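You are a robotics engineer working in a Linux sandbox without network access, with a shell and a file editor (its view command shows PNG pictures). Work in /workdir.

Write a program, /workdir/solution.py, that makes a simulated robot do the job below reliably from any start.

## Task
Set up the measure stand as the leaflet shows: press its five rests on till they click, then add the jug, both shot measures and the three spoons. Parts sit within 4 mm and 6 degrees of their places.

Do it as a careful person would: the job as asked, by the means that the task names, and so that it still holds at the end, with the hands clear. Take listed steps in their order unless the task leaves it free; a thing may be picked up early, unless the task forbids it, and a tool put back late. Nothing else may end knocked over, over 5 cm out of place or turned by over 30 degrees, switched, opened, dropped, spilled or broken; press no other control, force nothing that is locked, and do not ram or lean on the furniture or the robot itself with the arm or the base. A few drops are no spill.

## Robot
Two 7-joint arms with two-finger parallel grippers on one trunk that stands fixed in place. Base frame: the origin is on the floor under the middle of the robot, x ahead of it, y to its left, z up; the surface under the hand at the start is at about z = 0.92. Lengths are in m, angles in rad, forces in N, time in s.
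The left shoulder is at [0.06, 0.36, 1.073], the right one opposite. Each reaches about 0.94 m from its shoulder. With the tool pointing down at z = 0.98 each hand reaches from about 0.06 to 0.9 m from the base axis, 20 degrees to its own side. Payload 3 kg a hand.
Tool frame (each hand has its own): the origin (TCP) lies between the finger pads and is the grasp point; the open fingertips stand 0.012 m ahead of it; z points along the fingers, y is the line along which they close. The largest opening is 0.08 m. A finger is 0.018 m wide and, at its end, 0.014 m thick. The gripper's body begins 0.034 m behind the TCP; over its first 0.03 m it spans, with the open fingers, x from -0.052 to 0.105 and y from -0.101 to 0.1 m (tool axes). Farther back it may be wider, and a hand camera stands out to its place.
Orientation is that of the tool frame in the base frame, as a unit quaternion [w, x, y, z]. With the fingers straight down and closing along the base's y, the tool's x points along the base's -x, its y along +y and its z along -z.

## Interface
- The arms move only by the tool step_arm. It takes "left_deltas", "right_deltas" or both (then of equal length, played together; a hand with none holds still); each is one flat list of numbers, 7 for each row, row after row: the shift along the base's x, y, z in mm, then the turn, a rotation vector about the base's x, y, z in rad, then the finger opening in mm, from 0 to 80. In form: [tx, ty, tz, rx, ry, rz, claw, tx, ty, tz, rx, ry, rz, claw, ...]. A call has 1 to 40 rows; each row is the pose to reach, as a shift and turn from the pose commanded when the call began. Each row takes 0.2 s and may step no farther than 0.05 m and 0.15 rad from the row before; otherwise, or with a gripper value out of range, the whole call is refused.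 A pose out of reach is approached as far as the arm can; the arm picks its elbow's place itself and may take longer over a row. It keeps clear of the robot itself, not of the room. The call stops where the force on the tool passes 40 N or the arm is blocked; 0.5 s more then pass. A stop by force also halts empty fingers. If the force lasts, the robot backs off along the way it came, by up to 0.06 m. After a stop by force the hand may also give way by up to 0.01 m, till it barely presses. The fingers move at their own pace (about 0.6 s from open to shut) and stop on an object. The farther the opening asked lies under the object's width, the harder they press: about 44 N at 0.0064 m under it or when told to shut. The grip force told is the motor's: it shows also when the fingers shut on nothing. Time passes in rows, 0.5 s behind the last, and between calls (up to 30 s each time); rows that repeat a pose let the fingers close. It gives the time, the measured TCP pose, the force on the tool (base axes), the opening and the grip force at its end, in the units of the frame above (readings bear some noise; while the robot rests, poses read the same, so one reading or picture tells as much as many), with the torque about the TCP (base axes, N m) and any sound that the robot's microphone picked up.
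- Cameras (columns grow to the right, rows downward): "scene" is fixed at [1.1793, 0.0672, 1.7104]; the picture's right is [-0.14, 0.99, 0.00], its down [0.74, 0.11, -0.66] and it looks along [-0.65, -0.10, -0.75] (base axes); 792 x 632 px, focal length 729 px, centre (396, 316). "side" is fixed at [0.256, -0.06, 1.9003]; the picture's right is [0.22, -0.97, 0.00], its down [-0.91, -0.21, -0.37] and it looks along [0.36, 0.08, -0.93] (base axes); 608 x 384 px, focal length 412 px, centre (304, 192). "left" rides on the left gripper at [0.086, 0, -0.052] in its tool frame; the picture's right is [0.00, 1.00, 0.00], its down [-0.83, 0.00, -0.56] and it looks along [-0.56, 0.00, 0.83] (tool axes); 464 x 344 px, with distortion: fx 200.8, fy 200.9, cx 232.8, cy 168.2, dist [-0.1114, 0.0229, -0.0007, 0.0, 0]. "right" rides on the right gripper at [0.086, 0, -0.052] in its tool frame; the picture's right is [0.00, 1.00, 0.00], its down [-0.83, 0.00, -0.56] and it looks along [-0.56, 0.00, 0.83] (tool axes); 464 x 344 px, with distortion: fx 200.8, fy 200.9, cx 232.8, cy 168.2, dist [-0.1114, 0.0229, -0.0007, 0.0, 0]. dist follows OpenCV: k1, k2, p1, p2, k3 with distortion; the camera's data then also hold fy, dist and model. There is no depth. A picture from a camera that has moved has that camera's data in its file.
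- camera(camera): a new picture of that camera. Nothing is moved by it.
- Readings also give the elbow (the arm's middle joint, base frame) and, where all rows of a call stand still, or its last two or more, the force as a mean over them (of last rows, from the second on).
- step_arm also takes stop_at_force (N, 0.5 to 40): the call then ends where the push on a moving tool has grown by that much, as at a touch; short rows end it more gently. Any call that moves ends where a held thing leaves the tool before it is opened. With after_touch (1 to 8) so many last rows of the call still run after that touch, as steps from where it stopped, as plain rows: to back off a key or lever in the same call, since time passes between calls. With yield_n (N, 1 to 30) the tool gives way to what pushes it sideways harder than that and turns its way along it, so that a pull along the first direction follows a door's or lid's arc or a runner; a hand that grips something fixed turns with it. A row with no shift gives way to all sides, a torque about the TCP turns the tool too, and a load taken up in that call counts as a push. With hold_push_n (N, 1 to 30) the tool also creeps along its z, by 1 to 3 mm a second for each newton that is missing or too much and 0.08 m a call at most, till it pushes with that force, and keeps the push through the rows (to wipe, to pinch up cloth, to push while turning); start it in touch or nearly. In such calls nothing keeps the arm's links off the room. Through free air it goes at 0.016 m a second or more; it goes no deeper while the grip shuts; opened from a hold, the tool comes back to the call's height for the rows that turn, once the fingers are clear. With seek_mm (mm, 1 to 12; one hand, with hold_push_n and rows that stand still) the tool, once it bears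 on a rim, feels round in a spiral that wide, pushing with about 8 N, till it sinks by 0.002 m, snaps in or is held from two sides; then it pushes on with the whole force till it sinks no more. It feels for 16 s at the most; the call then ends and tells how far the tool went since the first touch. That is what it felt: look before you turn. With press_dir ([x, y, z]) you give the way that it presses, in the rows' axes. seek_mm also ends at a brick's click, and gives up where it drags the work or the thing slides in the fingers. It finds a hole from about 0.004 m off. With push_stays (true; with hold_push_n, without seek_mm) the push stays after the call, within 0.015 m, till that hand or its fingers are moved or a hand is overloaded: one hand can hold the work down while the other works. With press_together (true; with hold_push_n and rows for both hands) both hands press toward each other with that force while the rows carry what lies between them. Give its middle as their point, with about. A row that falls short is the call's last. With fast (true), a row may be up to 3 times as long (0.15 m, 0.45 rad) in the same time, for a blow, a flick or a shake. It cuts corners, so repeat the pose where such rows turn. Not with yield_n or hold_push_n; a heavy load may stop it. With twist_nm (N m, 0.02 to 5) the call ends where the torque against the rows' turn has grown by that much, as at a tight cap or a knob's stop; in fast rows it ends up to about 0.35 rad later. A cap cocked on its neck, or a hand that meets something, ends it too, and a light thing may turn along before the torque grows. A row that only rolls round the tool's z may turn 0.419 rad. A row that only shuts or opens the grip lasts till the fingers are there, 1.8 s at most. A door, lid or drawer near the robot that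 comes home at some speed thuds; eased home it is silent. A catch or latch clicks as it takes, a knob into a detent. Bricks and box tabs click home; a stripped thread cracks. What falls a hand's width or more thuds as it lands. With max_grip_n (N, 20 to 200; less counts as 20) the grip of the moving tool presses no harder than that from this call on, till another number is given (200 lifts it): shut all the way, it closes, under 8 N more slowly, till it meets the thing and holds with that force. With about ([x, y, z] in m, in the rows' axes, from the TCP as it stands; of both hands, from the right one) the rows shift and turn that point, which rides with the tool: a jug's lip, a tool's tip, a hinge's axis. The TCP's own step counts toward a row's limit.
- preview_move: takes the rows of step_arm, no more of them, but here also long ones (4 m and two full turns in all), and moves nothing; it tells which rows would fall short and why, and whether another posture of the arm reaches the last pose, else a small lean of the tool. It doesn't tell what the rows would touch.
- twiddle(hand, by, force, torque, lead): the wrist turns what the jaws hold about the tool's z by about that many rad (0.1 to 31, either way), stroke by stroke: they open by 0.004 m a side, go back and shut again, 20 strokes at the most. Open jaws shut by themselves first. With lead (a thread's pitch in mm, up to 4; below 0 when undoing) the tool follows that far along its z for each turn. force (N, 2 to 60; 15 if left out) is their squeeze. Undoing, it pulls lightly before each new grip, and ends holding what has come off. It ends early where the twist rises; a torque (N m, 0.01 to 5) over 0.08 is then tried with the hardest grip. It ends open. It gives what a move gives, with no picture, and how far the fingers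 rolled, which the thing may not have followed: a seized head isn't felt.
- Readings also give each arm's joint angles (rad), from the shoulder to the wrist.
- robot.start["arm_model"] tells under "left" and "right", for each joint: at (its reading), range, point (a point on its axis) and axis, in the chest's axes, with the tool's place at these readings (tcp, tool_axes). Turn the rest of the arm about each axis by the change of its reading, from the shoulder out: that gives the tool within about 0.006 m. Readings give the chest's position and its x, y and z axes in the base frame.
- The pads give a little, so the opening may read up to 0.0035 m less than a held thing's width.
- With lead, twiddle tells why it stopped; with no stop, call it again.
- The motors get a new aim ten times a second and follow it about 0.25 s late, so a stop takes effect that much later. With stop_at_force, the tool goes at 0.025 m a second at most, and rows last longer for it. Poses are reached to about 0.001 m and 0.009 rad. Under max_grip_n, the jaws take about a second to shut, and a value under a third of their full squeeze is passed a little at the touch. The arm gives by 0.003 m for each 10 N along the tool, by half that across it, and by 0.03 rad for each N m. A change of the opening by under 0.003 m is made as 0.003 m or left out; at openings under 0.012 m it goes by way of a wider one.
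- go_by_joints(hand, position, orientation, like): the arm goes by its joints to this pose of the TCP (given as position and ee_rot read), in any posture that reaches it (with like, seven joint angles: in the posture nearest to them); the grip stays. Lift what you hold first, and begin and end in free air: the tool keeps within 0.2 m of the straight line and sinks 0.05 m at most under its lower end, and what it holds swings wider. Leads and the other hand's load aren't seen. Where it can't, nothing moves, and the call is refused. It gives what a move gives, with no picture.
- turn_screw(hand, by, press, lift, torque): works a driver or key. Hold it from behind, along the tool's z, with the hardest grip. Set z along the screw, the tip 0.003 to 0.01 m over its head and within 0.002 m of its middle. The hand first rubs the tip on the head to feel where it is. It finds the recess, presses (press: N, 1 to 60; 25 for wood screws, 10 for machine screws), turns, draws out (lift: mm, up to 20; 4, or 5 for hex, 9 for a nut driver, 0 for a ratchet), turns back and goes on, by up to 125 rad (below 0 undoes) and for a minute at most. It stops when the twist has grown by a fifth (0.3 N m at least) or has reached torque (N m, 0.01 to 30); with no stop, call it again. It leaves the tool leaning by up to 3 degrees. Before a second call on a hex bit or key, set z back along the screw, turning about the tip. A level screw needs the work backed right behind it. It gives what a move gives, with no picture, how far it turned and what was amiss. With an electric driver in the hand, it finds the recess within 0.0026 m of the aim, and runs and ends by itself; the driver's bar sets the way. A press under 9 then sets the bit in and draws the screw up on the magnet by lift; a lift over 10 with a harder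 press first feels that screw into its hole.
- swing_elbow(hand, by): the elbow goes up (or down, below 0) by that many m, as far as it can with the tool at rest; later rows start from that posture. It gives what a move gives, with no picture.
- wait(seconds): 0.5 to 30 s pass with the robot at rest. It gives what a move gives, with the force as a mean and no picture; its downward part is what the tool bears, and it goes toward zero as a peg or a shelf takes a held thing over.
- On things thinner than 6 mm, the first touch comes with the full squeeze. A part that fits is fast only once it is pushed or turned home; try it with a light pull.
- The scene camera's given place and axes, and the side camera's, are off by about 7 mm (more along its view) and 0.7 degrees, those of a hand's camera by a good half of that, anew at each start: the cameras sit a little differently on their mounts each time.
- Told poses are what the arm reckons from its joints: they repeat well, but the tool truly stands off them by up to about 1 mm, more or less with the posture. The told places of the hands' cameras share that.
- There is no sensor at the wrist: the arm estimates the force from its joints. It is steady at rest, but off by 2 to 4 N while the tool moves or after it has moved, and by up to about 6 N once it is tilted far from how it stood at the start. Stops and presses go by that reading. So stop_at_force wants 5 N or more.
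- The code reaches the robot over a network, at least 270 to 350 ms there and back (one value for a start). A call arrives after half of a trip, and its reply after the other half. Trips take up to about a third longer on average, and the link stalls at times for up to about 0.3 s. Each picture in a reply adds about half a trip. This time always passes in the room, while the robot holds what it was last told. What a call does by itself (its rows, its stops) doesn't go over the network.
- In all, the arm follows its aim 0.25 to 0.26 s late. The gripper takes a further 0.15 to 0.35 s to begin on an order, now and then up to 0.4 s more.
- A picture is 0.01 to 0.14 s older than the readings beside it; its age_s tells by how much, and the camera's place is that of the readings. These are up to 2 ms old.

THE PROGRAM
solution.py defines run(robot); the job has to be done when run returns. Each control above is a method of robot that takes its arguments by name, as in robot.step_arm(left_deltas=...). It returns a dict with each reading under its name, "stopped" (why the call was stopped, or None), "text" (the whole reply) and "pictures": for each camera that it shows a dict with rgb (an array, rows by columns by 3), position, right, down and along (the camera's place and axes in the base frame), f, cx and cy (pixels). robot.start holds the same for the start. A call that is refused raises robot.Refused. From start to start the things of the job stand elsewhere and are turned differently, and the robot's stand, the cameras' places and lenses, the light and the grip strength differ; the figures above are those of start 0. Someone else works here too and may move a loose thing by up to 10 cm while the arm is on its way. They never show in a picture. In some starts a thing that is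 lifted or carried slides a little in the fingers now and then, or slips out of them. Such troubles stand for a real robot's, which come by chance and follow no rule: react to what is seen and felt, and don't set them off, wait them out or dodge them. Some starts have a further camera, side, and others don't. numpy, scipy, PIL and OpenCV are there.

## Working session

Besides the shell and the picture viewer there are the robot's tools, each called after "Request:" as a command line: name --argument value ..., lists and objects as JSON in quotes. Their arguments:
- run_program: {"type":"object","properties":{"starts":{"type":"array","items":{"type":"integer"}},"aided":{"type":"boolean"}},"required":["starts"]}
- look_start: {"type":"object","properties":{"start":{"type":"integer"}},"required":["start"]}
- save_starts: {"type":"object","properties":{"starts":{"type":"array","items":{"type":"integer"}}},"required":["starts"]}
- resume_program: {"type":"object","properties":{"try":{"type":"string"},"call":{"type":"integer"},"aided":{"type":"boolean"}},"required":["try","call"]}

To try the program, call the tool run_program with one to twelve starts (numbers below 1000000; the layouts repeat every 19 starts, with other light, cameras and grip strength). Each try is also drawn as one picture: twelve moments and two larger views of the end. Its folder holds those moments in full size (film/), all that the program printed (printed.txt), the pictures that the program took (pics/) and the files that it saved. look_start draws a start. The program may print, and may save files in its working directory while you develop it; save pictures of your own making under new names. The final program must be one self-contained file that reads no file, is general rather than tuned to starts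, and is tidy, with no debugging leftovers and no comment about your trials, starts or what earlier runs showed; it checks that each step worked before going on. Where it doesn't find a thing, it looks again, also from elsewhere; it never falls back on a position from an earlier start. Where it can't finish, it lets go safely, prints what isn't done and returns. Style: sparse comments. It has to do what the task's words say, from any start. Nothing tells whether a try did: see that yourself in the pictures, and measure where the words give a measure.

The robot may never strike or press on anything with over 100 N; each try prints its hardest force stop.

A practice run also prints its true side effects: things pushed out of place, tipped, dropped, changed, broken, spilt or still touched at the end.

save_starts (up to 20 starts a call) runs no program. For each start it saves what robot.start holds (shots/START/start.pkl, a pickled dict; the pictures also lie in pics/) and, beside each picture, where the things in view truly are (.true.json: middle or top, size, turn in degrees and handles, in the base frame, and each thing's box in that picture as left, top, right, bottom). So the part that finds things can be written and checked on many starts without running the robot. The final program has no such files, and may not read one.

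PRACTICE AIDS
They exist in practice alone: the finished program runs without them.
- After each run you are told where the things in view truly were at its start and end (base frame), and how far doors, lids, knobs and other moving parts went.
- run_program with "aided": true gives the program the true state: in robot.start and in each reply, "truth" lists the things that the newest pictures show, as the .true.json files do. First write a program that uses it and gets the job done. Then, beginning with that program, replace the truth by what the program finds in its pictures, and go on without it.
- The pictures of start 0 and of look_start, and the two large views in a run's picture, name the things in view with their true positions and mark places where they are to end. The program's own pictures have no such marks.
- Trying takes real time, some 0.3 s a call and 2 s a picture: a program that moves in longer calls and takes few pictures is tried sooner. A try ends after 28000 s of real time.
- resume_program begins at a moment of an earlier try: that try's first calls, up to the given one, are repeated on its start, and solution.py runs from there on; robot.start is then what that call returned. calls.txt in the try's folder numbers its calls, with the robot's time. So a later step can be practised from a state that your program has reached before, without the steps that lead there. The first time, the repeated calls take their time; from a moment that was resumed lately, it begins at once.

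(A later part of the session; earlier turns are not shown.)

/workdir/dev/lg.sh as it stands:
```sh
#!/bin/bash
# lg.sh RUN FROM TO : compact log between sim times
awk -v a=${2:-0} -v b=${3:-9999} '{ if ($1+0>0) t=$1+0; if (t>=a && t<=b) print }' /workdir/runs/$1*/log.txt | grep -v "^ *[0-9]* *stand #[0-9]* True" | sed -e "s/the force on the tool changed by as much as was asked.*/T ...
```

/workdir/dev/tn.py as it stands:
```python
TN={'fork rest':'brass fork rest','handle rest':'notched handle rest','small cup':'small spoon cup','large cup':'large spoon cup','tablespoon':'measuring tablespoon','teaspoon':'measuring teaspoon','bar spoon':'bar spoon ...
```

```bash
cd /workdir && for s in 48 50; do echo == $s; W=170 dev/lg.sh 015_start$s | grep -n -A28 "DROP\|MODE" | cut -d- -f2- | head -90; done; cat dev/dv.py dev/t_tum.py
```

```text
== 48
4: 120 MODE drop
 169 ex fork rest l #29 0.75 (-147.5 3.7 16.8 y-146.7 t89.6) err[-1, 0, 0] ty-136.0 tt90 
 169 MOVE fork rest l c2.0 (-153.0 9.5 25.2 y-46.4 t0.0) -> (-292.5 52.1 16.8 y-46.4 t0.0) w17/29 r0
 200     . l {sf: 6} (-292.3 51.7 17.2 y-46.3 t0.1) F [-1.2, 0.9, 1.2] TOUCH
 211 ex fork rest l #34 0.81 (-286.7 45.8 8.5 y-145.5 t89.4) err[0, 0, 0] ty-136.0 tt90 
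 211 MOVE fork rest l c4.0 (-301.9 61.6 17.3 y-46.1 t31.0) -> (-298.0 51.9 23.2 y-76.1 t54.4) w17/29 r4
 245     . l {sf: 6} (-298.5 52.3 23.8 y-76.6 t54.4) F [-1.7, -0.5, 3.8] TOUCH
 259 ex fork rest l #39 0.85 (-300.7 57.9 0.2 y10.0 t0.4) err[0, 0, 0] ty-80.0 tt0 
 259 FINAL fork rest l c0.7 (-301.0 57.9 39.1 y-170.0 t0.4) -> (-52.0 90.0 52.9 y0.0 t0.0) w6/18 r0
 298     . l {sf: 7} (-51.5 90.0 54.7 y-0.0 t0.2) F [-0.4, 0.4, 1.2] TOUCH
 301     . l {hp: 30} (-51.1 89.7 53.4 y-0.0 t0.4) F [-8.0, 4.4, 29.6]  snap 
 302   pressed [ 0.9 -0.3  0.5] 14.9
 325 ex fork rest r #44 0.83 (-172.1 -37.4 7.9 y0.0 t0.2) err[1, 0, -1] ty-90.0 tt0 
 325 FINAL fork rest r c0.6 (-172.0 -37.5 46.8 y0.0 t0.2) -> (-52.0 -60.0 52.9 y0.0 t0.0) w6/18 r0
18: 341 DROP injected
 345 FELL fork rest (-51.4 -59.7 42.1 y-0.3 t0.3)
 345 LOSE fork rest 0.83
!!!! The fork rest: it slipped out of the fingers
 348 MISSING fork rest ['fork rest']
 371 ex? fork rest r #52 0.73 (-67.2 -61.2 23.3 y-68.4 t112.3) err[1, 0, -1] ty-93.0 tt113 
 371 search #52 board (-173.3 -127.0 0.1 y-0.0 t0.1) fo ha sm la ta te ba si do ju
 371 MOVE fork rest r c2.8 (-74.0 -58.2 28.6 y156.0 t0.1) -> (-309.0 55.1 23.9 y156.0 t9.4) w17/29 r13
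 428 ex fork rest l #57 0.78 (-306.1 45.8 9.0 y-121.8 t89.6) err[-1, 0, 0] ty66.0 tt90 
 428 MOVE fork rest l c4.3 (-326.2 54.7 17.8 y-23.8 t31.0) -> (-315.1 53.3 23.2 y-53.9 t54.4) w17/29 r4
 433   hover #58 GONE 0.00 err[43, -50, 0] ty73.0 tt90
!!!! The fork rest: it is not where it was
 456   tumbled fork rest #61 0 0.00 (-331.1 45.2 -0.8 y-122.1 t0.9) err[35, -58, 9] ty73.0 tt90 1s
 456 LOSE fork rest 0.00
 456 ex fork rest r #61 0.00 None  
 456 MISSING fork rest ['fork rest']
 491 ex? fork rest l #68 0.82 (-349.0 98.3 8.4 y-133.5 t89.3) err[-1, 0, 0] ty73.0 tt90 
 491 search #68 board (-173.3 -127.0 0.1 y-0.0 t0.1) fo ha sm la ta te ba si do ju
 512 ex fork rest r #71 0.83 (-347.8 98.7 8.4 y45.6 t89.1) err[0, 1, 0] ty73.0 tt90 
 512 MOVE fork rest r c4.6 (-368.8 105.2 17.3 y-17.3 t31.0) -> (-351.8 101.9 23.3 y12.7 t54.1) w17/29 r4
 545     . r {sf: 6} (-351.9 102.0 23.5 y12.7 t53.6) F [1.3, 0.8, 2.1] TOUCH
 568 ex fork rest l #76 0.88 (-359.3 100.3 0.3 y75.4 t0.4) err[0, 0, 0] ty166.0 tt0 
 568 FINAL fork rest l c0.4 (-359.6 100.3 39.2 y-104.6 t0.4) -> (-52.0 -60.0 52.9 y0.0 t0.0) w6/18 r0
 598     . l {sf: 7} (-52.3 -60.5 54.4 y0.0 t0.0) F [-0.5, 0.2, 0.5] TOUCH
 601     . l {hp: 30} (-52.7 -60.2 53.0 y0.0 t0.7) F [-8.0, 6.0, 29.1]  snap 
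 602   pressed [-0.7 -0.2  0.1] 17.8
 617 ex handle rest l #81 0.83 (-137.8 -281.8 12.0 y-130.3 t80.8) err[0, -1, -1] ty0.0 tt83 
 617 MOVE handle rest l c4.6 (-163.6 -251.0 28.3 y-45.6 t20.2) -> (-335.5 53.5 43.3 y-55.2 t58.0) w28/33 r4
 649     . l {sf: 6} (-335.5 52.9 43.4 y-54.9 t58.1) F [-1.0, -0.3, 4.3] TOUCH
-
59: 785 DROP injected
 789 FELL large cup (37.0 -135.0 54.0 y-14.9 t0.2)
 789 LOSE large cup 0.90
!!!! The large cup: it slipped out of the fingers
 792 MISSING large cup ['large cup']
 813   SENSE large cup #104 19
 813 ex? large cup r #104 0.84 (-115.2 -103.6 6.4 y-11.9 t20.3) err[1, 0, -2] ty-115.0 tt19 
 813 search #104 board (-174.5 -126.7 -1.7 y-0.3 t0.1) la ta te ba si do ju
 813 FINAL large cup r c1.5 (-121.5 -104.2 23.4 y-9.7 t9.2) -> (37.3 -135.0 32.1 y1.7 t12.0) w43/56 r0
 844     . r {sf: 7} (37.3 -134.9 37.7 y1.7 t12.1) F [-1.2, -0.3, 1.7] TOUCH
 847     . r {hp: 12} (37.4 -135.0 32.5 y1.7 t11.8) F [-4.6, -0.8, 12.6]   
 850     . r {hp: 30} (37.5 -135.2 31.1 y1.5 t11.8) F [-10.2, -2.9, 29.6]  snap 
 851   pressed [ 0.2 -0.2 -1. ] 16.0
 868 ex tablespoon r #110 0.72 (25.1 250.1 1.2 y32.0 t12.8) err[0, 0, -2] ty-57.0 tt12 
 868 FINAL tablespoon r c6.7 (3.0 281.1 22.3 y125.4 t15.3) -> (34.8 -102.6 52.3 y91.7 t19.9) w15/24 r0
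 910 ex tablespoon r #115 0.78 (37.9 -134.4 23.5 y-0.8 t1.0) err[0, 1, -1] ty-90.0 tt0 astray 1.3 1.3
 922 ex teaspoon r #118 0.70 (-128.7 205.4 1.7 y8.8 t9.8) err[1, 0, -1] ty-80.0 tt9 
 922 FINAL teaspoon r c1.6 (-133.7 238.7 15.1 y98.8 t2.3) -> (-9.8 -104.1 49.1 y90.0 t12.0) w15/24 r0
 962 ex teaspoon r #123 0.77 (-10.3 -134.7 31.0 y-1.0 t1.8) err[0, 0, 0] ty-90.0 tt0 astray 0.5 2.1
 982 ex bar spoon l #126 0.56 (-104.0 -57.9 10.2 y-2.9 t0.7) err[-1, 1, -2] ty-92.0 tt0 
 982 FINAL bar spoon l c3.5 (-103.9 -52.9 18.4 y-92.9 t7.5) -> (-52.0 4.0 48.2 y-90.0 t8.0) w4/18 r0
80:1005 DROP injected
1008 FELL bar spoon (-52.2 -1.9 72.7 y-0.1 t0.1)
1008 LOSE bar spoon 0.56
!!!! The bar spoon: it slipped out of the fingers
1011 MISSING bar spoon ['bar spoon']
1046   tumbled bar spoon #134 0 0.72 (-84.5 -33.9 9.5 y0.6 t1.1) err[1, 0, -3] ty-89.0 tt0 2s
1046 ex? bar spoon r #134 0.72 (-85.2 -33.7 10.0 y0.4 t1.0) err[1, 0, -3] ty-89.0 tt0 
1046 search #134 board (-175.2 -126.4 -1.1 y-0.4 t0.1) ba si do ju
1046 MOVE bar spoon r c4.2 (-86.3 101.7 30.6 y-179.4 t15.0) -> (-89.5 316.2 31.8 y105.6 t14.7) w2/14 r0
1102   tumbled bar spoon #139 0 0.64 (-219.7 282.3 11.4 y-74.6 t2.5) err[0, 1, -1] ty-165.0 tt0 2s
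1102 ex bar spoon l #139 0.64 (-219.7 282.3 11.4 y-74.6 t2.5) err[0, 1, -1] ty-165.0 tt0 
1102 FINAL bar spoon l c1.5 (-215.0 283.8 16.5 y-164.6 t2.5) -> (-52.0 4.0 45.1 y-90.0 t0.0) w4/18 r0
1140     . l {sf: 6} (-51.7 3.5 46.2 y-90.2 t0.5) F [-2.2, 0.7, 2.7] TOUCH
1154 ex bar spoon l #144 0.76 (-52.7 -2.0 41.1 y-0.5 t0.3) err[0, 0, -3] ty-90.0 tt4 astray 1.3 0.6
1161 UNWIND left [ 1.8  0.8 -2.6  2.3  0.4  1.6 -1. ]
1167   -> [-0.6 -0.7  0.   2.3  0.   1.5 -0.6]
1180 ex single measure l #147 0.79 (99.7 255.7 0.5 y-0.3 t0.7) err[-1, 0, 0] ty86.0 tt0 
1180 FINAL single measure l c2.7 (100.0 255.7 26.4 y-45.3 t23.4) -> (-8.0 -12.0 39.9 y-45.1 t24.0) w37/50 r0
98:1201 DROP injected
1206 FELL single measure (-8.2 -12.8 45.8 y0.1 t0.4)
1206 LOSE single measure 0.79
!!!! The single measure: it slipped out of the fingers
1209 MISSING single measure ['single measure']
1241   tumbled single measure #155 0 0.63 (34.4 26.3 26.3 y92.5 t144.5) err[15, -62, -12] ty92.0 tt0 1s
1241   SENSE single measure #155 0
== 50
4: 114 MODE drop
 152 ex fork rest r #29 0.74 (-149.7 -245.2 7.6 y143.6 t90.8) err[-1, 0, 0] ty-11.0 tt90 
 164 ex handle rest r #32 0.90 (-186.7 -233.6 6.4 y88.0 t0.8) err[-1, 0, -1] ty-2.0 tt0 
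 164 MOVE handle rest r c0.2 (-186.0 -203.6 33.5 y88.0 t0.8) -> (-339.0 10.0 27.0 y88.0 t0.1) w14/26 r0
 202 SHOVE fork rest r (-150.5 -258.3 20.4 y75.0 t0.0) [19. -5.]
 236 ex fork rest r #38 0.80 (-133.0 -249.1 7.0 y137.7 t89.3) err[-1, 0, -1] ty-15.0 tt90 
 236 MOVE fork rest r c5.2 (-135.1 -256.8 14.1 y74.8 t0.0) -> (-294.5 149.5 15.5 y59.8 t0.0) w17/23 r1
!!!! The fork rest: the fingers met something on the way down
 262 ex fork rest r #42 0.79 (-132.7 -249.1 6.8 y137.2 t89.3) err[-1, 0, -1] ty-15.0 tt90 
 262 MOVE fork rest r c6.7 (-134.8 -256.8 13.9 y74.4 t0.0) -> (-294.4 149.4 15.5 y59.4 t0.0) w17/23 r1
 303 ex fork rest r #47 0.85 (-291.6 157.2 7.1 y-57.2 t89.9) err[-1, 1, -1] ty-30.0 tt90 
 303 MOVE fork rest r c5.7 (-302.6 138.2 17.0 y60.1 t31.0) -> (-300.0 149.7 23.2 y90.1 t54.9) w17/29 r4
 352 ex fork rest l #52 0.82 (-298.5 142.8 0.3 y152.7 t0.4) err[0, 1, 1] ty64.0 tt0 
 352 FINAL fork rest l c0.6 (-298.8 142.9 39.2 y-27.3 t0.4) -> (-52.0 90.0 52.9 y0.0 t0.0) w6/18 r0
18: 371 DROP injected
 375 FELL fork rest (-51.9 89.8 42.2 y-180.0 t0.3)
 375 LOSE fork rest 0.82
!!!! The fork rest: it slipped out of the fingers
 378 MISSING fork rest ['fork rest']
 400   tumbled fork rest #60 0 0.12 (55.5 15.8 21.3 y36.2 t88.4) err[215, 7, -5] ty-92.0 tt0 1s
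 400 ex? fork rest l #60 0.20 None  
 400 search #60 board (-176.9 -132.8 -1.8 y-1.4 t0.1) fo? fo ha sm la ta te ba si do ju
 410   tumbled fork rest #63 0.05 0.02 (-23.5 101.0 22.2 y-148.1 t103.5) err[161, 113, -9] ty-92.0 tt0 4s
 510 ex? fork rest l #90 0.83 (-254.9 94.7 7.2 y-50.7 t88.8) err[1, 1, 0] ty-78.0 tt90 
 510 search #90 board (-176.9 -132.9 -2.2 y-2.1 t0.1) fo fo ha sm la ta te ba si do ju
 510 MOVE fork rest l c4.6 (-276.4 90.0 16.3 y12.2 t31.2) -> (-300.5 131.6 23.3 y-92.8 t53.7) w17/29 r4
 552 UNWIND left [-0.9 -0.7  0.2  2.3  0.1  1.5 -0.7]
 554   -> [-0.6 -0.7  0.   2.3  0.   1.5 -0.6]
 564 ex fork rest l #95 0.80 (-300.2 139.7 -0.5 y26.8 t0.5) err[1, 1, 0] ty116.0 tt0 
 564 FINAL fork rest l c0.6 (-300.4 139.5 38.4 y-153.2 t0.5) -> (-52.0 90.0 52.9 y0.0 t0.0) w6/18 r0
 597     . l {sf: 7} (-51.7 90.3 61.2 y-0.1 t0.2) F [1.4, 0.7, 2.6] TOUCH
 600     . l {hp: 12} (-52.0 90.1 61.2 y-0.1 t0.5) F [1.3, 2.6, 11.5]   
 605     . l {hp: 30, seek: 4} (-54.6 88.3 52.8 y-0.2 t0.6) F [1.9, 1.7, 2.5] SANK snap [[-0.0025, -0.0018, -0.0084]]
 605   pressed [-2.6 -1.6 -0.1] 2.5
 628 ex fork rest r #101 0.83 (-178.5 5.1 6.5 y177.5 t0.1) err[-1, 1, -1] ty-92.0 tt0 
 628 FINAL fork rest r c0.7 (-178.5 5.0 45.4 y-2.5 t0.1) -> (-52.0 -60.0 52.9 y0.0 t0.0) w6/18 r0
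40: 646 DROP injected
 650 FELL fork rest (-52.5 -60.1 42.3 y179.9 t0.4)
 650 LOSE fork rest 0.83
!!!! The fork rest: it slipped out of the fingers
 652 MISSING fork rest ['fork rest']
 686 ex? fork rest l #109 0.74 (-92.2 -19.6 8.2 y-28.1 t88.1) err[0, 1, 2] ty175.0 tt90 
 686 search #109 board (-183.7 -128.9 -2.1 y-2.5 t0.2) fo ha sm la ta te ba si do ju
 697 ex bar spoon l #112 0.66 (-103.8 -27.1 9.6 y0.4 t1.2) err[0, 1, -2] ty-89.0 tt0 
 697 MOVE bar spoon l c1.1 (-103.7 -47.2 14.3 y-89.6 t1.2) -> (-319.9 140.0 15.3 y-89.6 t0.9) w4/18 r0
 730     . l {sf: 6} (-319.9 140.4 13.4 y-89.5 t0.9) F [2.5, 2.1, -0.7] TOUCH
 732 SHOVE fork rest l (-90.7 -0.5 20.8 y-15.3 t0.3) [ -5. -19.]
 776 ex fork rest r #118 0.81 (-105.7 -34.0 8.3 y-52.1 t89.7) err[-2, 1, 0] ty156.0 tt90 
 776 MOVE fork rest r c1.8 (-102.4 -26.7 16.7 y65.7 t0.4) -> (-239.0 129.2 16.8 y95.7 t0.4) w17/29 r0
 830 ex fork rest l #123 0.80 (-237.3 122.3 8.1 y-19.7 t89.9) err[1, 0, 1] ty-174.0 tt90 
 830 MOVE fork rest l c4.7 (-239.4 144.2 16.8 y-84.6 t31.2) -> (-217.2 352.2 23.2 y-69.3 t54.4) w17/29 r4
 859     . l {sf: 6} (-216.6 352.0 22.5 y-69.4 t54.6) F [0.5, 2.5, 1.8] TOUCH
 873 ex fork rest l #128 0.83 (-217.9 359.0 -0.6 y-7.3 t0.5) err[1, 0, 1] ty-97.0 tt0 
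 873 FINAL fork rest l c0.7 (-218.3 359.0 38.3 y-7.3 t0.5) -> (-52.0 -60.0 52.9 y0.0 t0.0) w6/18 r0
 902     . l {sf: 7} (-51.3 -60.1 60.5 y0.1 t0.2) F [1.7, 0.2, 1.6] TOUCH
 906     . l {hp: 12} (-51.4 -60.3 60.5 y0.1 t0.2) F [-0.7, 2.4, 12.7]   
 912     . l {hp: 30, seek: 4} (-54.7 -58.9 52.8 y0.0 t1.9) F [1.7, 1.0, 2.3] SANK snap [[-0.0033, 0.0013, -0.0078]]
 912   pressed [-2.7  1.1 -0.1] 2.3
 935 ex handle rest r #134 0.81 (-341.0 -15.8 -4.1 y87.0 t1.3) err[-1, 0, -2] ty-2.0 tt0 
 935 FINAL handle rest r c0.3 (-341.6 -15.7 24.8 y87.0 t1.3) -> (14.0 -75.0 42.9 y0.0 t0.0) w14/26 r0
64: 956 DROP injected
 961 FELL handle rest (14.0 -74.8 41.5 y0.1 t0.3)
 961 LOSE handle rest 0.81
!!!! The handle rest: it slipped out of the fingers
 964 MISSING handle rest ['handle rest']
 990   tumbled handle rest #142 0 0.63 (-0.2 -69.2 19.8 y-178.5 t89.6) err[-1, 0, -1] ty-176.0 tt90 2s
 990 ex? handle rest r #142 0.63 (3.0 -69.9 21.2 y-178.0 t89.6) err[-1, 0, -1] ty-176.0 tt90 astray 25.4 89.6
 990 search #142 board (-178.6 -128.5 -0.2 y-2.7 t0.2) ha sm la ta te ba si do ju
 990 MOVE handle rest r c2.2 (20.1 -52.3 35.5 y2.5 t0.6) -> (-322.1 -119.1 21.0 y2.5 t0.2) w34/46 r0
1022     . r {sf: 6} (-322.1 -118.7 21.0 y2.5 t0.2) F [-0.1, 1.2, 0.2] TOUCH
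1044 ex handle rest l #147 0.87 (-337.3 -132.3 7.5 y-176.6 t88.6) err[1, 1, 0] ty-86.0 tt90 
1044 MOVE handle rest l c4.3 (-339.7 -90.4 20.0 y-86.7 t26.6) -> (-344.4 -128.6 43.5 y-116.4 t57.9) w28/33 r4
1072     . l {sf: 6} (-345.0 -129.0 45.6 y-116.5 t58.1) F [0.0, 2.3, -0.8] TOUCH
1094 ex handle rest r #152 0.83 (-342.0 -120.5 -1.0 y152.6 t0.4) err[-1, 0, -2] ty-117.0 tt0 
1094 FINAL handle rest r c0.6 (-342.2 -120.6 27.9 y152.6 t0.4) -> (14.0 -75.0 42.9 y0.0 t0.0) w14/26 r0
1126     . r {sf: 7} (14.7 -75.6 44.3 y-0.5 t0.3) F [0.1, -0.2, 1.1] TOUCH
1128     . r {hp: 30} (15.2 -75.9 42.8 y-0.4 t0.6) F [-10.1, -4.6, 29.2]  snap 
1130   pressed [ 1.2 -0.9 -0.1] 16.3
1142 ex small cup r #157 0.90 (-184.4 -154.1 7.8 y1.9 t1.4) err[0, 0, -2] ty-92.0 tt0 
1142 FINAL small cup r c0.3 (-184.8 -154.3 24.8 y65.2 t1.4) -> (-9.8 -135.0 31.0 y3.2 t0.0) w33/46 r0
84:1161 DROP injected
1165 FELL small cup (-10.5 -134.7 41.4 y-60.3 t0.1)
1165 LOSE small cup 0.90
!!!! The small cup: it slipped out of the fingers
1168 MISSING small cup ['small cup']
1188   SENSE small cup #165 0
1188 ex? small cup r #165 0.88 (-106.7 -148.4 -0.3 y178.8 t0.4) err[-1, 0, -2] ty-118.0 tt0 
1188 search #165 board (-183.8 -127.9 -0.6 y-2.5 t0.2) sm la ta te ba si do ju
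1188 FINAL small cup r c0.4 (-106.8 -148.4 16.7 y44.0 t0.4) -> (-9.8 -135.0 31.0 y0.1 t0.0) w33/46 r0
1217     . r {hp: 30} (-9.8 -135.4 30.7 y0.3 t0.3) F [-9.9, -3.4, 29.3]  snap 
import sys; sys.path.insert(0,'/workdir/dev')
from sol import *
from vw import load, grid
def mkviews(S,mounts=None):
    mounts=mounts or {'left':np.eye(4),'right':np.eye(4)}
    V=[]
    for s in S:
        T=np.eye(4); T[:3,:3]=s['R']; T[:3,3]=s['tcp']
        V.append(View(s,s['hand'],T,s.get('gap',0.08),mounts))
    return V
def show(view,items,sc=3,crop=True,pad=12,gam=1.0,size=None,base=None):
    im=(np.clip((view.rgb if base is None else np.dstack([base]*3))*0.85,0,1)**gam*255).astype('uint8').copy()
    im[~view.clear]=(im[~view.clear]*0.7+np.array([0,0,70])).astype('uint8')
    C=[Contour(s,p,view) for s,p in items]
    uv=np.vstack([c.uv for c in C]) if C else np.zeros((0,2))
    x0,y0,x1,y1=0,0,*SIZE
    if crop and len(uv):
        x0,y0=np.maximum(uv.min(0).astype(int)-pad,0); x1,y1=np.minimum(uv.max(0).astype(int)+pad,SIZE)
    if size: sc=min(size[0]/(x1-x0),size[1]/(y1-y0))
    im=cv2.resize(im[y0:y1,x0:x1],None,fx=sc,fy=sc,interpolation=cv2.INTER_CUBIC)
    for p in uv: cv2.circle(im,tuple(np.round(((p-[x0,y0]+0.5)*sc-0.5)*8).astype(int)),8,(255,0,255),-1,cv2.LINE_AA,3)
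    return im
def fitshape(make,p0,obs,free=None,iters=6,calib=False,reaches=(3,3,2,2,1.5,1.5),pw=0.02,colour=None):
    """obs: list of [pose,views,slack]; shape params by finite differences on nearest contour"""
    from scipy.spatial import cKDTree
    p=dict(p0); keys=free or list(p); priors=[o[0] for o in obs]
    for reach in reaches:
        sh=make(**p); alt=[make(**{**p,k:p[k]+0.2}) for k in keys]
        n=len(keys); N=n+6*len(obs)+12; A=np.zeros((N,N)); b=np.zeros(N)
        A[:n,:n]+=np.eye(n)*pw; b[:n]-=pw*np.array([p[k]-p0[k] for k in keys])
        mounts=obs[0][1][0].mounts
        for j,h in enumerate(HANDS):
            a=n+6*len(obs)+6*j; st=spread(.5,5)**-2.0*(1 if calib else 1e9)
            A[a:a+6,a:a+6]+=np.diag(st); b[a:a+6]-=st*offset(np.eye(4),mounts[h])*calib
        res=[]
        for i,(pose,views,slack) in enumerate(obs):
            a=n+6*i; A[a:a+6,a:a+6]+=np.diag(slack**-2.0); b[a:a+6]-=slack**-2.0*offset(priors[i],pose)
            for v in views:
                c=Contour(sh,pose,v,2.0)
                if len(c.uv)<4: continue
                g,s=c.search(v,reach,colour); w=s**2/(1+(g/(0.45*reach))**2)**2
                J=np.zeros((len(g),N))
                for k,al in enumerate(alt):
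                    c2=Contour(al,pose,v,0.5)
                    d,ix=cKDTree(np.c_[c2.points*2000,c2.normal*3]).query(np.c_[c.points*2000,c.normal*3])
                    J[:,k]=((c2.uv[ix]-c.uv)*c.normal).sum(1)/0.2*(d<2)
                J[:,a:a+6]=np.c_[np.cross(c.points-pose[:3,3],c.pull),c.pull]
                m=n+6*len(obs)+6*HANDS.index(v.hand)
                J[:,m:m+6]=-np.c_[np.cross(c.seen,c.pull_seen),c.pull_seen]
                A+=(J.T*w)@J; b+=(J.T*w)@g; res.append((np.sum(w*g*g),np.sum(w),len(w)))
        st=np.linalg.solve(A,b)
        for k,key in enumerate(keys): p[key]+=st[k]
        for i,o in enumerate(obs): o[0]=nudge(o[0],st[n+6*i:n+6*i+6])
        if calib:
            for j,h in enumerate(HANDS):
                a=n+6*len(obs)+6*j; mounts[h]=mounts[h]@nudge(np.eye(4),st[a:a+6])
    r=np.sum(res,0); print('rms',np.sqrt(r[0]/r[1]).round(3),'w',(r[1]/r[2]).round(2),{k:round(float(p[k]),2) for k in keys})
    return p
def ps(T): return '%s yaw %.1f tilt %.1f'%(np.round(T[:3,3]*1000,1),yaw_of(T)/DEG,tilt_of(T)/DEG)
def pm(m): return {h:(np.round(offset(np.eye(4),m[h])[:3]/DEG,2).tolist(),np.round(m[h][:3,3]*1000,2).tolist()) for h in m}
def raw(run,idx,n=4,sc=1,crop=None):
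    S=load(run); ims=[S[i]['rgb'] if crop is None else S[i]['rgb'][crop[1]:crop[3],crop[0]:crop[2]] for i in idx]
    grid(ims,n,'/workdir/v/a.png',sc)
import glob as _g
def loadrun(f):
    import pickle
    S=pickle.load(open(f,'rb')); mounts={k:v.copy() for k,v in S[-1]['mounts'].items()}
    V=mkviews(S,mounts)
    for v,s in zip(V,S): v.tag=s.get('tag'); v.truth=s.get('truth'); v.stand=s.get('stand')
    return V
def mosaic(V,h,step=0.0015):
    L=[v.from_above(v.rgb,TABLE+h) for v in V]
    im=sum(a*w[...,None] for a,w in L)/(sum(w for _,w in L)[...,None]+1e-3)
    return (np.clip(im*0.85,0,1)*255).astype('uint8')[::-1,::-1]
from vw import dec
_cache={}
def shots(run,lo=0,hi=None):
    import pickle
    if run not in _cache: _cache[run]=pickle.load(open(_g.glob(f'/workdir/runs/{run}*/shots.pkl')[0],'rb'))
    return _cache[run]
def view(run,i,mounts=None):
    """i as in the log: #i is the i-th picture (1-based)"""
    s=dec([shots(run)[i-1]])[0]; v=mkviews([s],mounts or {k:m.copy() for k,m in s['mounts'].items()})[0]; v.s=s; return v
def views(run,idx,mounts=None):
    mounts=mounts or {k:m.copy() for k,m in shots(run)[idx[-1]-1]['mounts'].items()}
    return [view(run,i,mounts) for i in idx]
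def pics(run,idx,n=4,sc=0.8,crop=None):
    ims=[]
    for i in idx:
        im=dec([shots(run)[i-1]])[0]['rgb'].copy()
        if crop: im=im[crop[1]:crop[3],crop[0]:crop[2]].copy()
        cv2.putText(im,str(i),(5,20),0,0.6,(255,0,255),2); ims.append(im)
    grid(ims,n,'/workdir/v/a.png',sc)
import sys,time; sys.path.insert(0,'/workdir/dev'); sys.path.insert(0,'/workdir')
from dv import *
from tn import TN
import pickle
class FakeRobot: start=pickle.load(open('/workdir/shots/0/start.pkl','rb'))
def restore(s):
    j=Job(FakeRobot); j.stand,j.anchor,j.board=s['stand'],s['anchor'],s['board']
    for p,(pose,done) in zip(j.parts,s['parts']): p.pose,p.done=pose,done
    return j
def desc(pl):
    if pl.goal is None: return 'SHOVE%s(%.1f)'%(pl.arm.hand[0],pl.cost)
    a=pl.part.pose@pl.hold; b=pl.goal@pl.hold
    return '%s %s%s(%.1f w%d l%d>%d r%d)'%(pl.part.name,'F' if pl.final else 'M',pl.arm.hand[0],pl.cost,pl.width*1000,tilt_of(a@DOWN)/DEG,tilt_of(b@DOWN)/DEG,distance(pl.goal,pl.outcome)[1]/DEG)
def case(a):
    run,k,idx=a; V=views(run,idx); j=restore(V[0].s); part=j.parts[k]; part.fell=True
    t=[t for s in V for t in s.s['truth'] if t['name']==TN[part.name]][0]
    guess=part.pose if part.pose is not None else j.stand@part.place
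    part.pose=None
    guess=shift(np.array(t['centre'])+[0.015,-0.02,0]-part.middle(guess))@guess
    W=[v.without([],[(STAND,j.stand),*((o.shape,o.pose) for o in j.known())]) for v in V]
    t0=time.time(); sc,pose=part.tumbled(guess,W,j.space(),0.05); part.pose=pose; t1=time.time()
    sc2,pose=part.locate(j.unhidden(V,part),j.ground(),j.space(part)); part.pose=pose
    try: pl=desc(j.choose(part))
    except Trouble as e: pl=e
    print(run,part.name,'%.2f %.2f'%(sc,sc2),np.round((part.middle()-t['centre'])*1000),'tilt %.0f/%d'%(tilt_of(pose)/DEG,t['tilt']),'%.0fs %.0fs'%(t1-t0,time.time()-t1),pl,flush=True)
    return [show(v,[(part.shape,pose)],size=(440,300),pad=25) for v in V[:3]]
if __name__=='__main__':
    from multiprocessing import Pool
    C=eval(sys.argv[1])
    grid(sum(Pool(2).map(case,C,1),[]),3,'/workdir/v/a.png',1)
```

```bash
cd /workdir && echo == 48; W=150 dev/lg.sh 015_start48 1209 1700 | head -34; echo == 50;  W=150 dev/lg.sh 015_start50 1217 2000 | head -50
```

```text
== 48
1209 MISSING single measure ['single measure']
1241   tumbled single measure #155 0 0.63 (34.4 26.3 26.3 y92.5 t144.5) err[15, -62, -12] ty92.0 tt0 1s
1241   SENSE single measure #155 0
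1241 ex? single measure r #155 0.63 (48.3 27.5 5.1 y97.1 t35.4) err[15, -62, -12] ty92.0 tt0 
1241 search #155 board (-174.4 -127.0 -0.6 y-0.2 t0.2) si do ju
!!!! The single measure: there is no room to take hold of it
1253   tumbled single measure #158 0 0.62 (32.7 26.6 29.9 y-83.4 t148.2) err[14, -64, -9] ty92.0 tt0 1s
1253   SENSE single measure #158 0
1253 ex single measure r #158 0.62 (46.1 23.0 7.6 y-127.1 t31.9) err[14, -64, -9] ty92.0 tt0 
!!!! The single measure: there is no room to take hold of it
1264   tumbled single measure #161 0 0.61 (39.1 20.7 33.4 y113.2 t154.3) err[13, -63, -7] ty92.0 tt0 1s
1264   SENSE single measure #161 0
1264 ex single measure r #161 0.62 (46.1 23.4 8.0 y-122.3 t31.8) err[14, -65, -9] ty92.0 tt0 
!!!! The single measure: there is no room to take hold of it
1276   tumbled single measure #164 0 0.65 (39.1 32.1 30.8 y91.7 t149.5) err[14, -64, -9] ty92.0 tt0 1s
1276   SENSE single measure #164 0
1276 ex single measure r #164 0.65 (40.8 18.9 8.1 y-76.4 t30.5) err[14, -64, -9] ty92.0 tt0 
!!!! The single measure: there is no room to take hold of it
1287   tumbled single measure #167 0 0.56 (47.1 25.7 32.8 y21.7 t144.6) err[14, -64, -6] ty92.0 tt0 1s
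1287   SENSE single measure #167 0
1287 ex single measure r #167 0.59 (41.1 18.9 8.3 y-79.9 t31.7) err[14, -63, -9] ty92.0 tt0 
!!!! The single measure: there is no room to take hold of it
1299   tumbled single measure #170 0 0.49 (29.8 35.5 45.4 y60.9 t148.8) err[9, -59, 6] ty92.0 tt0 1s
1299   SENSE single measure #170 0
1299 ex single measure r #170 0.58 (41.0 18.9 8.4 y-80.0 t31.8) err[14, -63, -8] ty92.0 tt0 
!!!! The single measure: there is no room to take hold of it
1310   tumbled single measure #173 0 0.49 (29.8 35.3 45.0 y69.6 t149.7) err[9, -59, 6] ty92.0 tt0 1s
1310   SENSE single measure #173 0
1310 ex single measure r #173 0.57 (41.1 18.8 8.6 y-80.8 t32.1) err[14, -63, -8] ty92.0 tt0 
!!!! The single measure: there is no room to take hold of it
1321   tumbled single measure #176 0 0.48 (30.1 35.1 45.3 y92.9 t152.1) err[9, -58, 6] ty92.0 tt0 1s
1321   SENSE single measure #176 0
1321 ex single measure r #176 0.59 (41.1 18.8 8.4 y-80.9 t32.1) err[15, -63, -9] ty92.0 tt0 
!!!! The single measure: there is no room to take hold of it
== 50
1217     . r {hp: 30} (-9.8 -135.4 30.7 y0.3 t0.3) F [-9.9, -3.4, 29.3]  snap 
1219   pressed [-0.  -0.3 -0.4] 15.7
1232 ex large cup r #170 0.90 (-182.9 -93.4 7.2 y70.9 t1.0) err[-1, 1, -1] ty-92.0 tt0 
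1232 FINAL large cup r c0.4 (-182.6 -93.4 23.7 y64.8 t1.0) -> (37.3 -135.0 30.5 y8.9 t0.0) w43/56 r0
1263     . r {hp: 30} (38.4 -135.3 27.5 y8.9 t0.4) F [-5.8, -2.0, 29.7]  snap 
1264   pressed [ 1.1 -0.3 -3. ] 15.0
1279 ex tablespoon r #175 0.74 (-36.5 187.8 0.5 y1.9 t12.2) err[-1, 0, -2] ty-87.0 tt12 
1279 FINAL tablespoon r c6.8 (-40.6 225.5 22.0 y95.4 t16.5) -> (34.8 -102.6 52.3 y91.7 t19.9) w15/24 r0
1321 ex tablespoon r #180 0.77 (36.0 -134.4 23.9 y-0.4 t1.1) err[-1, 1, -1] ty-90.0 tt0 astray 1.2 1.2
1332 ex teaspoon r #183 0.76 (-144.1 181.9 0.5 y43.2 t9.0) err[-1, 0, -1] ty-47.0 tt9 
1332 FINAL teaspoon r c2.3 (-166.6 206.8 15.5 y133.0 t3.5) -> (-9.8 -104.1 50.1 y90.0 t6.0) w15/24 r0
1348 DROP injected
1353 FELL teaspoon (-9.6 -134.8 55.6 y-0.4 t0.4)
1353 LOSE teaspoon 0.76
!!!! The teaspoon: it slipped out of the fingers
1356 MISSING teaspoon ['teaspoon']
1379   tumbled teaspoon #191 0 0.59 (-0.4 -278.6 8.9 y-159.3 t46.0) err[165, -468, 2] ty-65.0 tt9 1s
1379 ex? teaspoon r #191 0.59 (4.0 -288.7 27.6 y-144.9 t172.4) err[159, -480, 17] ty-65.0 tt9 
1379 search #191 board (-182.2 -128.8 -1.5 y-2.4 t0.2) te ba si do ju
!!!! The teaspoon: there is no room to take hold of it
1395   tumbled teaspoon #194 0 0.51 (-4.0 -277.6 17.0 y-150.1 t51.2) err[164, -464, 3] ty-65.0 tt9 1s
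1395 ex teaspoon r #194 0.63 (5.1 -290.2 26.1 y-159.1 t173.7) err[161, -482, 15] ty-65.0 tt9 
!!!! The teaspoon: there is no room to take hold of it
1411   tumbled teaspoon #197 0 0.53 (-1.2 -284.3 12.2 y-172.8 t44.1) err[160, -475, 13] ty-65.0 tt9 1s
1411 ex teaspoon r #197 0.65 (8.3 -285.1 27.6 y166.6 t175.8) err[164, -476, 16] ty-65.0 tt9 
!!!! The teaspoon: there is no room to take hold of it
1427   tumbled teaspoon #200 0 0.54 (10.8 -285.1 27.0 y177.1 t96.6) err[164, -476, 13] ty-65.0 tt9 1s
1427 ex teaspoon r #200 0.61 (13.3 -289.4 28.5 y179.8 t174.1) err[169, -481, 17] ty-65.0 tt9 
1427 MOVE teaspoon r c17.4 (13.7 -289.3 32.1 y-16.2 t9.7) -> (-316.1 -113.0 68.3 y-35.9 t71.4) w28/39 r88
!!!! The teaspoon: the fingers missed it
1455   tumbled teaspoon #204 0 0.52 (11.6 -284.9 25.7 y169.4 t96.2) err[166, -473, 6] ty-65.0 tt9 1s
1455 ex teaspoon r #204 0.64 (14.5 -289.7 26.5 y-170.0 t174.6) err[170, -481, 15] ty-65.0 tt9 
!!!! The teaspoon: there is no room to take hold of it
1472   tumbled teaspoon #207 0 0.54 (30.3 -306.3 28.3 y161.5 t103.8) err[191, -487, 0] ty-65.0 tt9 1s
1472 ex teaspoon r #207 0.64 (14.3 -289.5 27.1 y-172.4 t173.9) err[170, -481, 16] ty-65.0 tt9 
1472 MOVE teaspoon r c5.7 (14.7 -289.5 30.7 y7.9 t8.9) -> (-326.8 -87.6 17.6 y-22.1 t15.1) w28/39 r0
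!!!! The teaspoon: the fingers missed it
1504   tumbled teaspoon #211 0 0.51 (11.7 -285.3 25.8 y167.4 t97.5) err[167, -473, 4] ty-65.0 tt9 1s
1504 ex teaspoon r #211 0.64 (14.5 -289.8 27.2 y-174.0 t174.1) err[170, -481, 16] ty-65.0 tt9 
1504 MOVE teaspoon r c7.0 (14.9 -289.8 30.8 y-172.1 t9.1) -> (-326.9 -87.6 17.6 y158.0 t15.1) w28/39 r0
!!!! The teaspoon: the fingers missed it
1542   tumbled teaspoon #215 0 0.50 (11.1 -285.5 27.0 y170.3 t96.3) err[165, -474, 8] ty-65.0 tt9 1s
1542 ex teaspoon r #215 0.66 (14.3 -289.6 27.4 y-175.4 t173.5) err[170, -481, 16] ty-65.0 tt9 
1542 MOVE teaspoon r c5.2 (14.7 -289.6 31.0 y8.0 t8.5) -> (-326.9 -87.6 17.6 y-22.0 t15.1) w28/39 r0
!!!! The teaspoon: the fingers missed it
1575   tumbled teaspoon #219 0 0.50 (11.5 -288.2 27.2 y168.1 t97.3) err[166, -476, 6] ty-65.0 tt9 1s
1575 ex teaspoon r #219 0.63 (14.5 -290.1 26.9 y179.7 t175.0) err[170, -481, 15] ty-65.0 tt9 
!!!! The teaspoon: there is no room to take hold of it
1591   tumbled teaspoon #222 0 0.55 (27.8 -306.8 36.5 y151.0 t107.7) err[189, -484, 4] ty-65.0 tt9 1s
1591 ex teaspoon r #222 0.63 (14.5 -290.1 27.0 y-176.5 t174.2) err[170, -481, 15] ty-65.0 tt9 
```

```bash
cd /workdir && echo == 54; W=230 dev/lg.sh 015_start54 | grep -n -B14 -A10 -m1 "cannot go" | cut -d- -f2-; W=200 dev/lg.sh 015_start54 | tail -8; echo == 55;  W=230 dev/lg.sh 015_start55 | grep -A1 -B2 PREVIEW | head -20
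```

```text
== 54
 574 search #72 board (-173.3 -130.4 -2.1 y-0.4 t0.2) fo ha sm la ta te ba si do ju
 574 MOVE fork rest l c0.2 (-219.1 169.8 16.4 y-71.9 t0.3) -> (-240.3 203.9 15.0 y-86.9 t0.3) w17/29 r3
 600     . l {sf: 6} (-240.4 203.6 15.8 y-86.8 t0.4) F [0.6, 1.0, -0.5] TOUCH
 623 ex fork rest r #77 0.84 (-236.4 217.5 6.7 y69.6 t84.7) err[0, -1, -1] ty-179.0 tt85 
 623 MOVE fork rest r c3.7 (-235.6 195.6 17.1 y92.4 t26.0) -> (-246.1 205.5 23.9 y137.2 t55.0) w17/29 r4
 657     . r {sf: 6} (-246.4 205.6 24.9 y137.2 t55.0) F [-1.2, -0.3, 3.0] TOUCH
 680 ex fork rest l #82 0.87 (-242.7 202.8 1.3 y114.3 t0.3) err[0, 0, 1] ty-155.0 tt0 
 680 FINAL fork rest l c0.4 (-242.8 202.9 40.2 y-65.7 t0.3) -> (-52.0 -60.0 52.9 y0.0 t0.0) w6/18 r0
 714     . l {sf: 7} (-52.2 -60.1 61.4 y0.1 t0.1) F [-0.7, 2.0, -0.8] TOUCH
 717     . l {hp: 12} (-52.1 -60.4 61.4 y0.1 t0.2) F [-3.2, 4.5, 10.7]   
 723     . l {hp: 30, seek: 4} (-55.6 -60.6 52.8 y0.1 t2.1) F [-0.1, 1.5, 1.6] SANK snap [[-0.0035, -0.0002, -0.0086]]
 723   pressed [-3.6 -0.7 -0.1] 1.6
 736 ex handle rest l #88 0.90 (-224.0 -226.5 12.0 y132.5 t84.5) err[0, 1, 1] ty180.0 tt84 
 736   PREVIEW left (-347.3 -226.5 43.4 y-137.2 t58.2) 13 ['left hand would fall short: row 12, 13 (row 12: the arm would meet the other arm; short by 0.026 m and 0.297 rad; no clear posture reaches the last pose from here; it doe
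57:!!!! The handle rest: the left arm cannot go that way
 736   PREVIEW left (-348.8 -224.5 43.4 y-152.2 t58.2) 14 ['left hand would fall short: row 12, 13, 14 (row 12: the arm would meet the other arm; short by 0.008 m and 0.07 rad; no clear posture reaches the last pose from here; it 
!!!! The handle rest: the left arm cannot go that way
 736   PREVIEW left (-349.7 -222.1 43.4 y-167.3 t58.3) 14 ['left hand would fall short: row 13, 14 (row 13: the arm would meet the other arm; short by 0.018 m and 0.209 rad; no clear posture reaches the last pose from here; it doe
!!!! The handle rest: the left arm cannot go that way
 736   PREVIEW left (-349.9 -219.6 43.4 y177.7 t58.3) 15 ['left hand would fall short: row 13, 14, 15 (row 13: the arm would meet the other arm; short by 0.006 m and 0.07 rad; no clear posture reaches the last pose from here; it d
!!!! The handle rest: the left arm cannot go that way
 736 MOVE handle rest l c4.8 (-198.4 -194.5 27.4 y-132.6 t23.4) -> (-349.5 -217.1 43.4 y162.7 t58.3) w28/33 r4
!!!! On the way to a viewpoint: the left arm fell short
!!!! On the way to a viewpoint: the left arm fell short
!!!! On the way to a viewpoint: the left arm fell short
!!!! The handle rest: the left arm fell short
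!!!! The handle rest: the left arm fell short
!!!! The handle rest: the left arm fell short
!!!! The handle rest: the left arm fell short
!!!! Stopped: the handle rest will not go in its place
!!!! While clearing the left hand: the left arm fell short
!!!! Not done: handle rest, small cup, large cup, tablespoon, teaspoon, bar spoon, single measure, double measure, jug
1180 end real 1407 cpu 107 pics 113
== 55
 384 MOVE fork rest l c1.5 (-176.9 59.8 17.8 y-34.2 t10.0) -> (-317.9 3.2 18.2 y-124.2 t3.7) w17/29 r3
 421 ex fork rest l #59 0.81 (-329.9 -14.7 8.5 y-121.3 t85.8) err[-1, 1, 1] ty-34.0 tt87 
 421   PREVIEW left (-324.5 -6.8 23.7 y-123.7 t55.8) 12 ['left hand would fall short: row 12 (row 12: the arm would meet the other arm; short by 0.021 m and 0.035 rad; no clear posture reaches the last pose from here; it does with
 432 UNWIND left [-0.  -0.7 -0.4  2.3 -0.3  1.5 -0.3]
 434   -> [-0.6 -0.7  0.   2.3  0.   1.5 -0.6]
!!!! The fork rest: the left arm cannot go that way
 434   PREVIEW left (-324.5 -6.8 23.7 y-123.7 t55.8) 14 ['left hand would fall short: row 13, 14 (row 13: the arm would meet the other arm; short by 0.001 m and 0.052 rad; no clear posture reaches the last pose from here; it does 
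!!!! The fork rest: the left arm cannot go that way
 434   PREVIEW left (-322.6 -7.7 23.7 y-108.7 t55.7) 15 ['left hand would fall short: row 14 (row 14: the arm would meet the other arm; short by 0.002 m and 0.052 rad; another posture of the arm reaches the last pose)']
!!!! The fork rest: the left arm cannot go that way
 434   PREVIEW left (-326.1 -5.4 23.7 y-138.7 t55.8) 15 ['left hand would fall short: row 14, 15 (row 14: the arm would meet the other arm; short by 0.003 m and 0.157 rad; no clear posture reaches the last pose from here; it does 
!!!! The fork rest: the left arm cannot go that way
```

```bash
cd /workdir && echo == 51; W=190 dev/lg.sh 015_start51 | grep -B8 -A3 "did not click" | head -60
```

```text
== 51
1233 ex large cup r #173 0.88 (-323.5 -39.6 1.2 y0.3 t0.0)  
1233 FINAL large cup r c0.4 (-323.5 -39.6 17.7 y81.6 t0.0) -> (37.3 -135.0 30.5 y-8.7 t0.0) w43/56 r0
1268     . r {hp: 30} (37.7 -134.7 30.4 y-8.8 t0.4) F [-6.5, -0.4, 29.2]   
1271     . r {sf: 36} (40.1 -134.2 30.1 y-8.8 t0.5) F [-1.9, 1.1, 6.1] the force on the tool passed its limit at 45 N (the readings are from   
1278     . r {hp: 30} (39.1 -133.8 30.0 y-8.7 t0.8) F [-2.4, -4.1, 34.5]   
1281     . r {sf: 36} (40.6 -134.7 30.1 y-8.7 t0.8) F [-3.1, -0.6, 8.1] the force on the tool passed its limit at 44 N (the readings are from   
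1284 ASIDE large cup (37.3 -135.0 28.1 y-89.9 t0.1)
1291     . r {sf: 6} (-320.5 -39.9 16.9 y-8.8 t0.0) F [-1.2, 2.1, 1.8] TOUCH
!!!! The large cup: it did not click
1302   SENSE large cup #178 None
1302 ex large cup r #178 0.89 (-319.7 -43.3 0.9 y-177.1 t0.6)  
1302 FINAL large cup r c0.5 (-319.6 -43.2 17.4 y90.8 t0.6) -> (37.3 -135.0 30.5 y-17.1 t0.0) w43/56 r0
1337     . r {hp: 30} (38.7 -133.6 29.9 y-16.7 t0.8) F [-4.5, -2.9, 30.7]   
1340     . r {sf: 36} (39.8 -133.8 28.8 y-16.7 t0.8) F [-1.6, -0.1, 3.8] the force on the tool passed its limit at 43 N (the readings are from   
1350     . r {hp: 30} (39.2 -133.7 28.1 y-16.8 t1.0) F [-5.0, 0.1, 30.0]   
1353     . r {sf: 36} (41.0 -134.0 27.4 y-16.8 t1.0) F [-2.7, -0.2, 6.4] the force on the tool passed its limit at 49 N (the readings are from   
1359 ASIDE large cup (37.2 -134.9 24.8 y75.2 t0.1)
1366     . r {sf: 6} (-319.4 -39.9 14.2 y-16.8 t0.3) F [-2.5, 1.9, 1.4] TOUCH
!!!! The large cup: it did not click
1378   SENSE large cup #183 None
1378 ex large cup r #183 0.88 (-318.7 -40.7 0.4 y-2.0 t0.6)  
1378 FINAL large cup r c0.5 (-318.5 -40.7 16.9 y84.2 t0.6) -> (37.3 -135.0 30.5 y-18.8 t0.0) w43/56 r0
1414     . r {hp: 30} (37.9 -134.5 30.5 y-18.7 t0.7) F [-5.3, -1.2, 29.4]   
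1418     . r {sf: 36} (39.8 -134.4 28.9 y-18.8 t1.0) F [0.1, 0.4, 3.6] the force on the tool passed its limit at 44 N (the readings are from   
1424     . r {hp: 30} (39.1 -133.3 28.6 y-18.7 t0.7) F [-0.5, 4.7, 26.9]   
1428     . r {sf: 36} (41.6 -134.0 26.9 y-18.7 t0.7) F [0.6, -0.3, 3.9] the force on the tool passed its limit at 67 N (the readings are from   
1432 ASIDE large cup (37.0 -134.8 24.3 y-104.6 t0.1)
!!!! The large cup: it did not click
1450   SENSE large cup #188 180
1450 ex large cup r #188 0.87 (-317.9 -42.2 18.8 y-82.2 t178.3) err[0, -1, -1] ty6.0 tt180 
1450 MOVE large cup r c3.6 (-317.9 -42.2 20.2 y98.4 t31.2) -> (-322.3 -30.0 24.4 y100.1 t50.1) w43/54 r10
```

```bash
cd /workdir && W=200 dev/lg.sh 015_start54 737 900 | head -20; ls runs/015_start54; sed -n '1,3p' runs/015_start54/calls.txt; awk '$0 ~ /7[3-9][0-9]\.[0-9]|8[0-2][0-9]\.[0-9]/' runs/015_start54/calls.txt | cut -c1-200 | head -40
```

```text
 791 ex handle rest l #93 0.85 (-340.5 -219.7 -1.3 y72.9 t1.5) err[-1, 0, 0] ty164.0 tt0 
 791   PREVIEW left (-341.0 -219.2 27.6 y-107.1 t1.5) 7 ['left hand would fall short: row 2, 3, 4, 5 (row 2: the arm would meet the other arm; short by 0.002 m and 0.367 rad; another posture of the ar
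 804 UNWIND left [-0.5 -0.7 -0.   2.3 -0.   1.5 -0.6]
 805   -> [-0.6 -0.7  0.   2.3  0.   1.5 -0.6]
!!!! The handle rest: the left arm cannot go that way
 805 FINAL handle rest l c1.3 (-341.0 -219.2 27.6 y-107.1 t1.5) -> (14.0 -75.0 42.9 y0.0 t0.0) w14/26 r0
 833     . l {} (-180.8 -154.4 76.1 y-58.6 t0.8) F [-1.5, 1.0, -0.7] the held thing left the tool; the commanded pose is now the measured o  
 833 FELL handle rest (-180.4 -154.3 47.2 y121.4 t0.8)
 833 LOSE handle rest 0.85
!!!! The handle rest: it slipped out of the fingers
 836 MISSING handle rest ['handle rest']
 875 ex? handle rest r #101 0.82 (-229.2 -173.2 6.8 y96.5 t75.2) err[0, 0, -1] ty-180.0 tt75 
 875 search #101 board (-175.2 -128.7 -5.3 y-0.9 t0.1) ha sm la ta te ba si do ju
 875 MOVE handle rest r c1.6 (-213.2 -188.6 22.4 y98.3 t14.9) -> (-297.4 -177.8 18.0 y98.3 t0.3) w34/46 r0
calls.txt
film
film.png
log.txt
pics
printed.txt
shots.pkl
solution.py
1 2.5 s step_arm
2 4.2 s step_arm
3 4.6 s camera
398 730.4 s step_arm
399 730.8 s camera
400 733.3 s step_arm
401 733.7 s camera
402 736.2 s step_arm
403 736.7 s camera
404 738.8 s preview_move
405 739.3 s preview_move
406 739.7 s preview_move
407 740.5 s preview_move
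408 740.9 s preview_move
409 741.3 s preview_move
410 742.0 s preview_move
411 742.5 s preview_move
412 742.9 s preview_move
413 743.6 s preview_move
414 744.0 s preview_move
415 744.4 s preview_move
416 745.2 s preview_move
417 745.6 s preview_move
418 750.6 s step_arm
419 752.1 s step_arm
420 752.5 s camera
421 753.7 s step_arm
422 755.0 s step_arm
423 756.1 s step_arm
424 758.2 s step_arm
425 759.2 s step_arm
426 760.3 s step_arm
427 761.4 s step_arm
428 762.7 s step_arm
429 763.8 s step_arm
430 764.8 s step_arm
431 765.9 s step_arm
432 767.6 s step_arm
433 768.7 s step_arm
434 773.6 s step_arm
435 774.9 s step_arm
436 775.3 s camera
437 776.7 s step_arm
```

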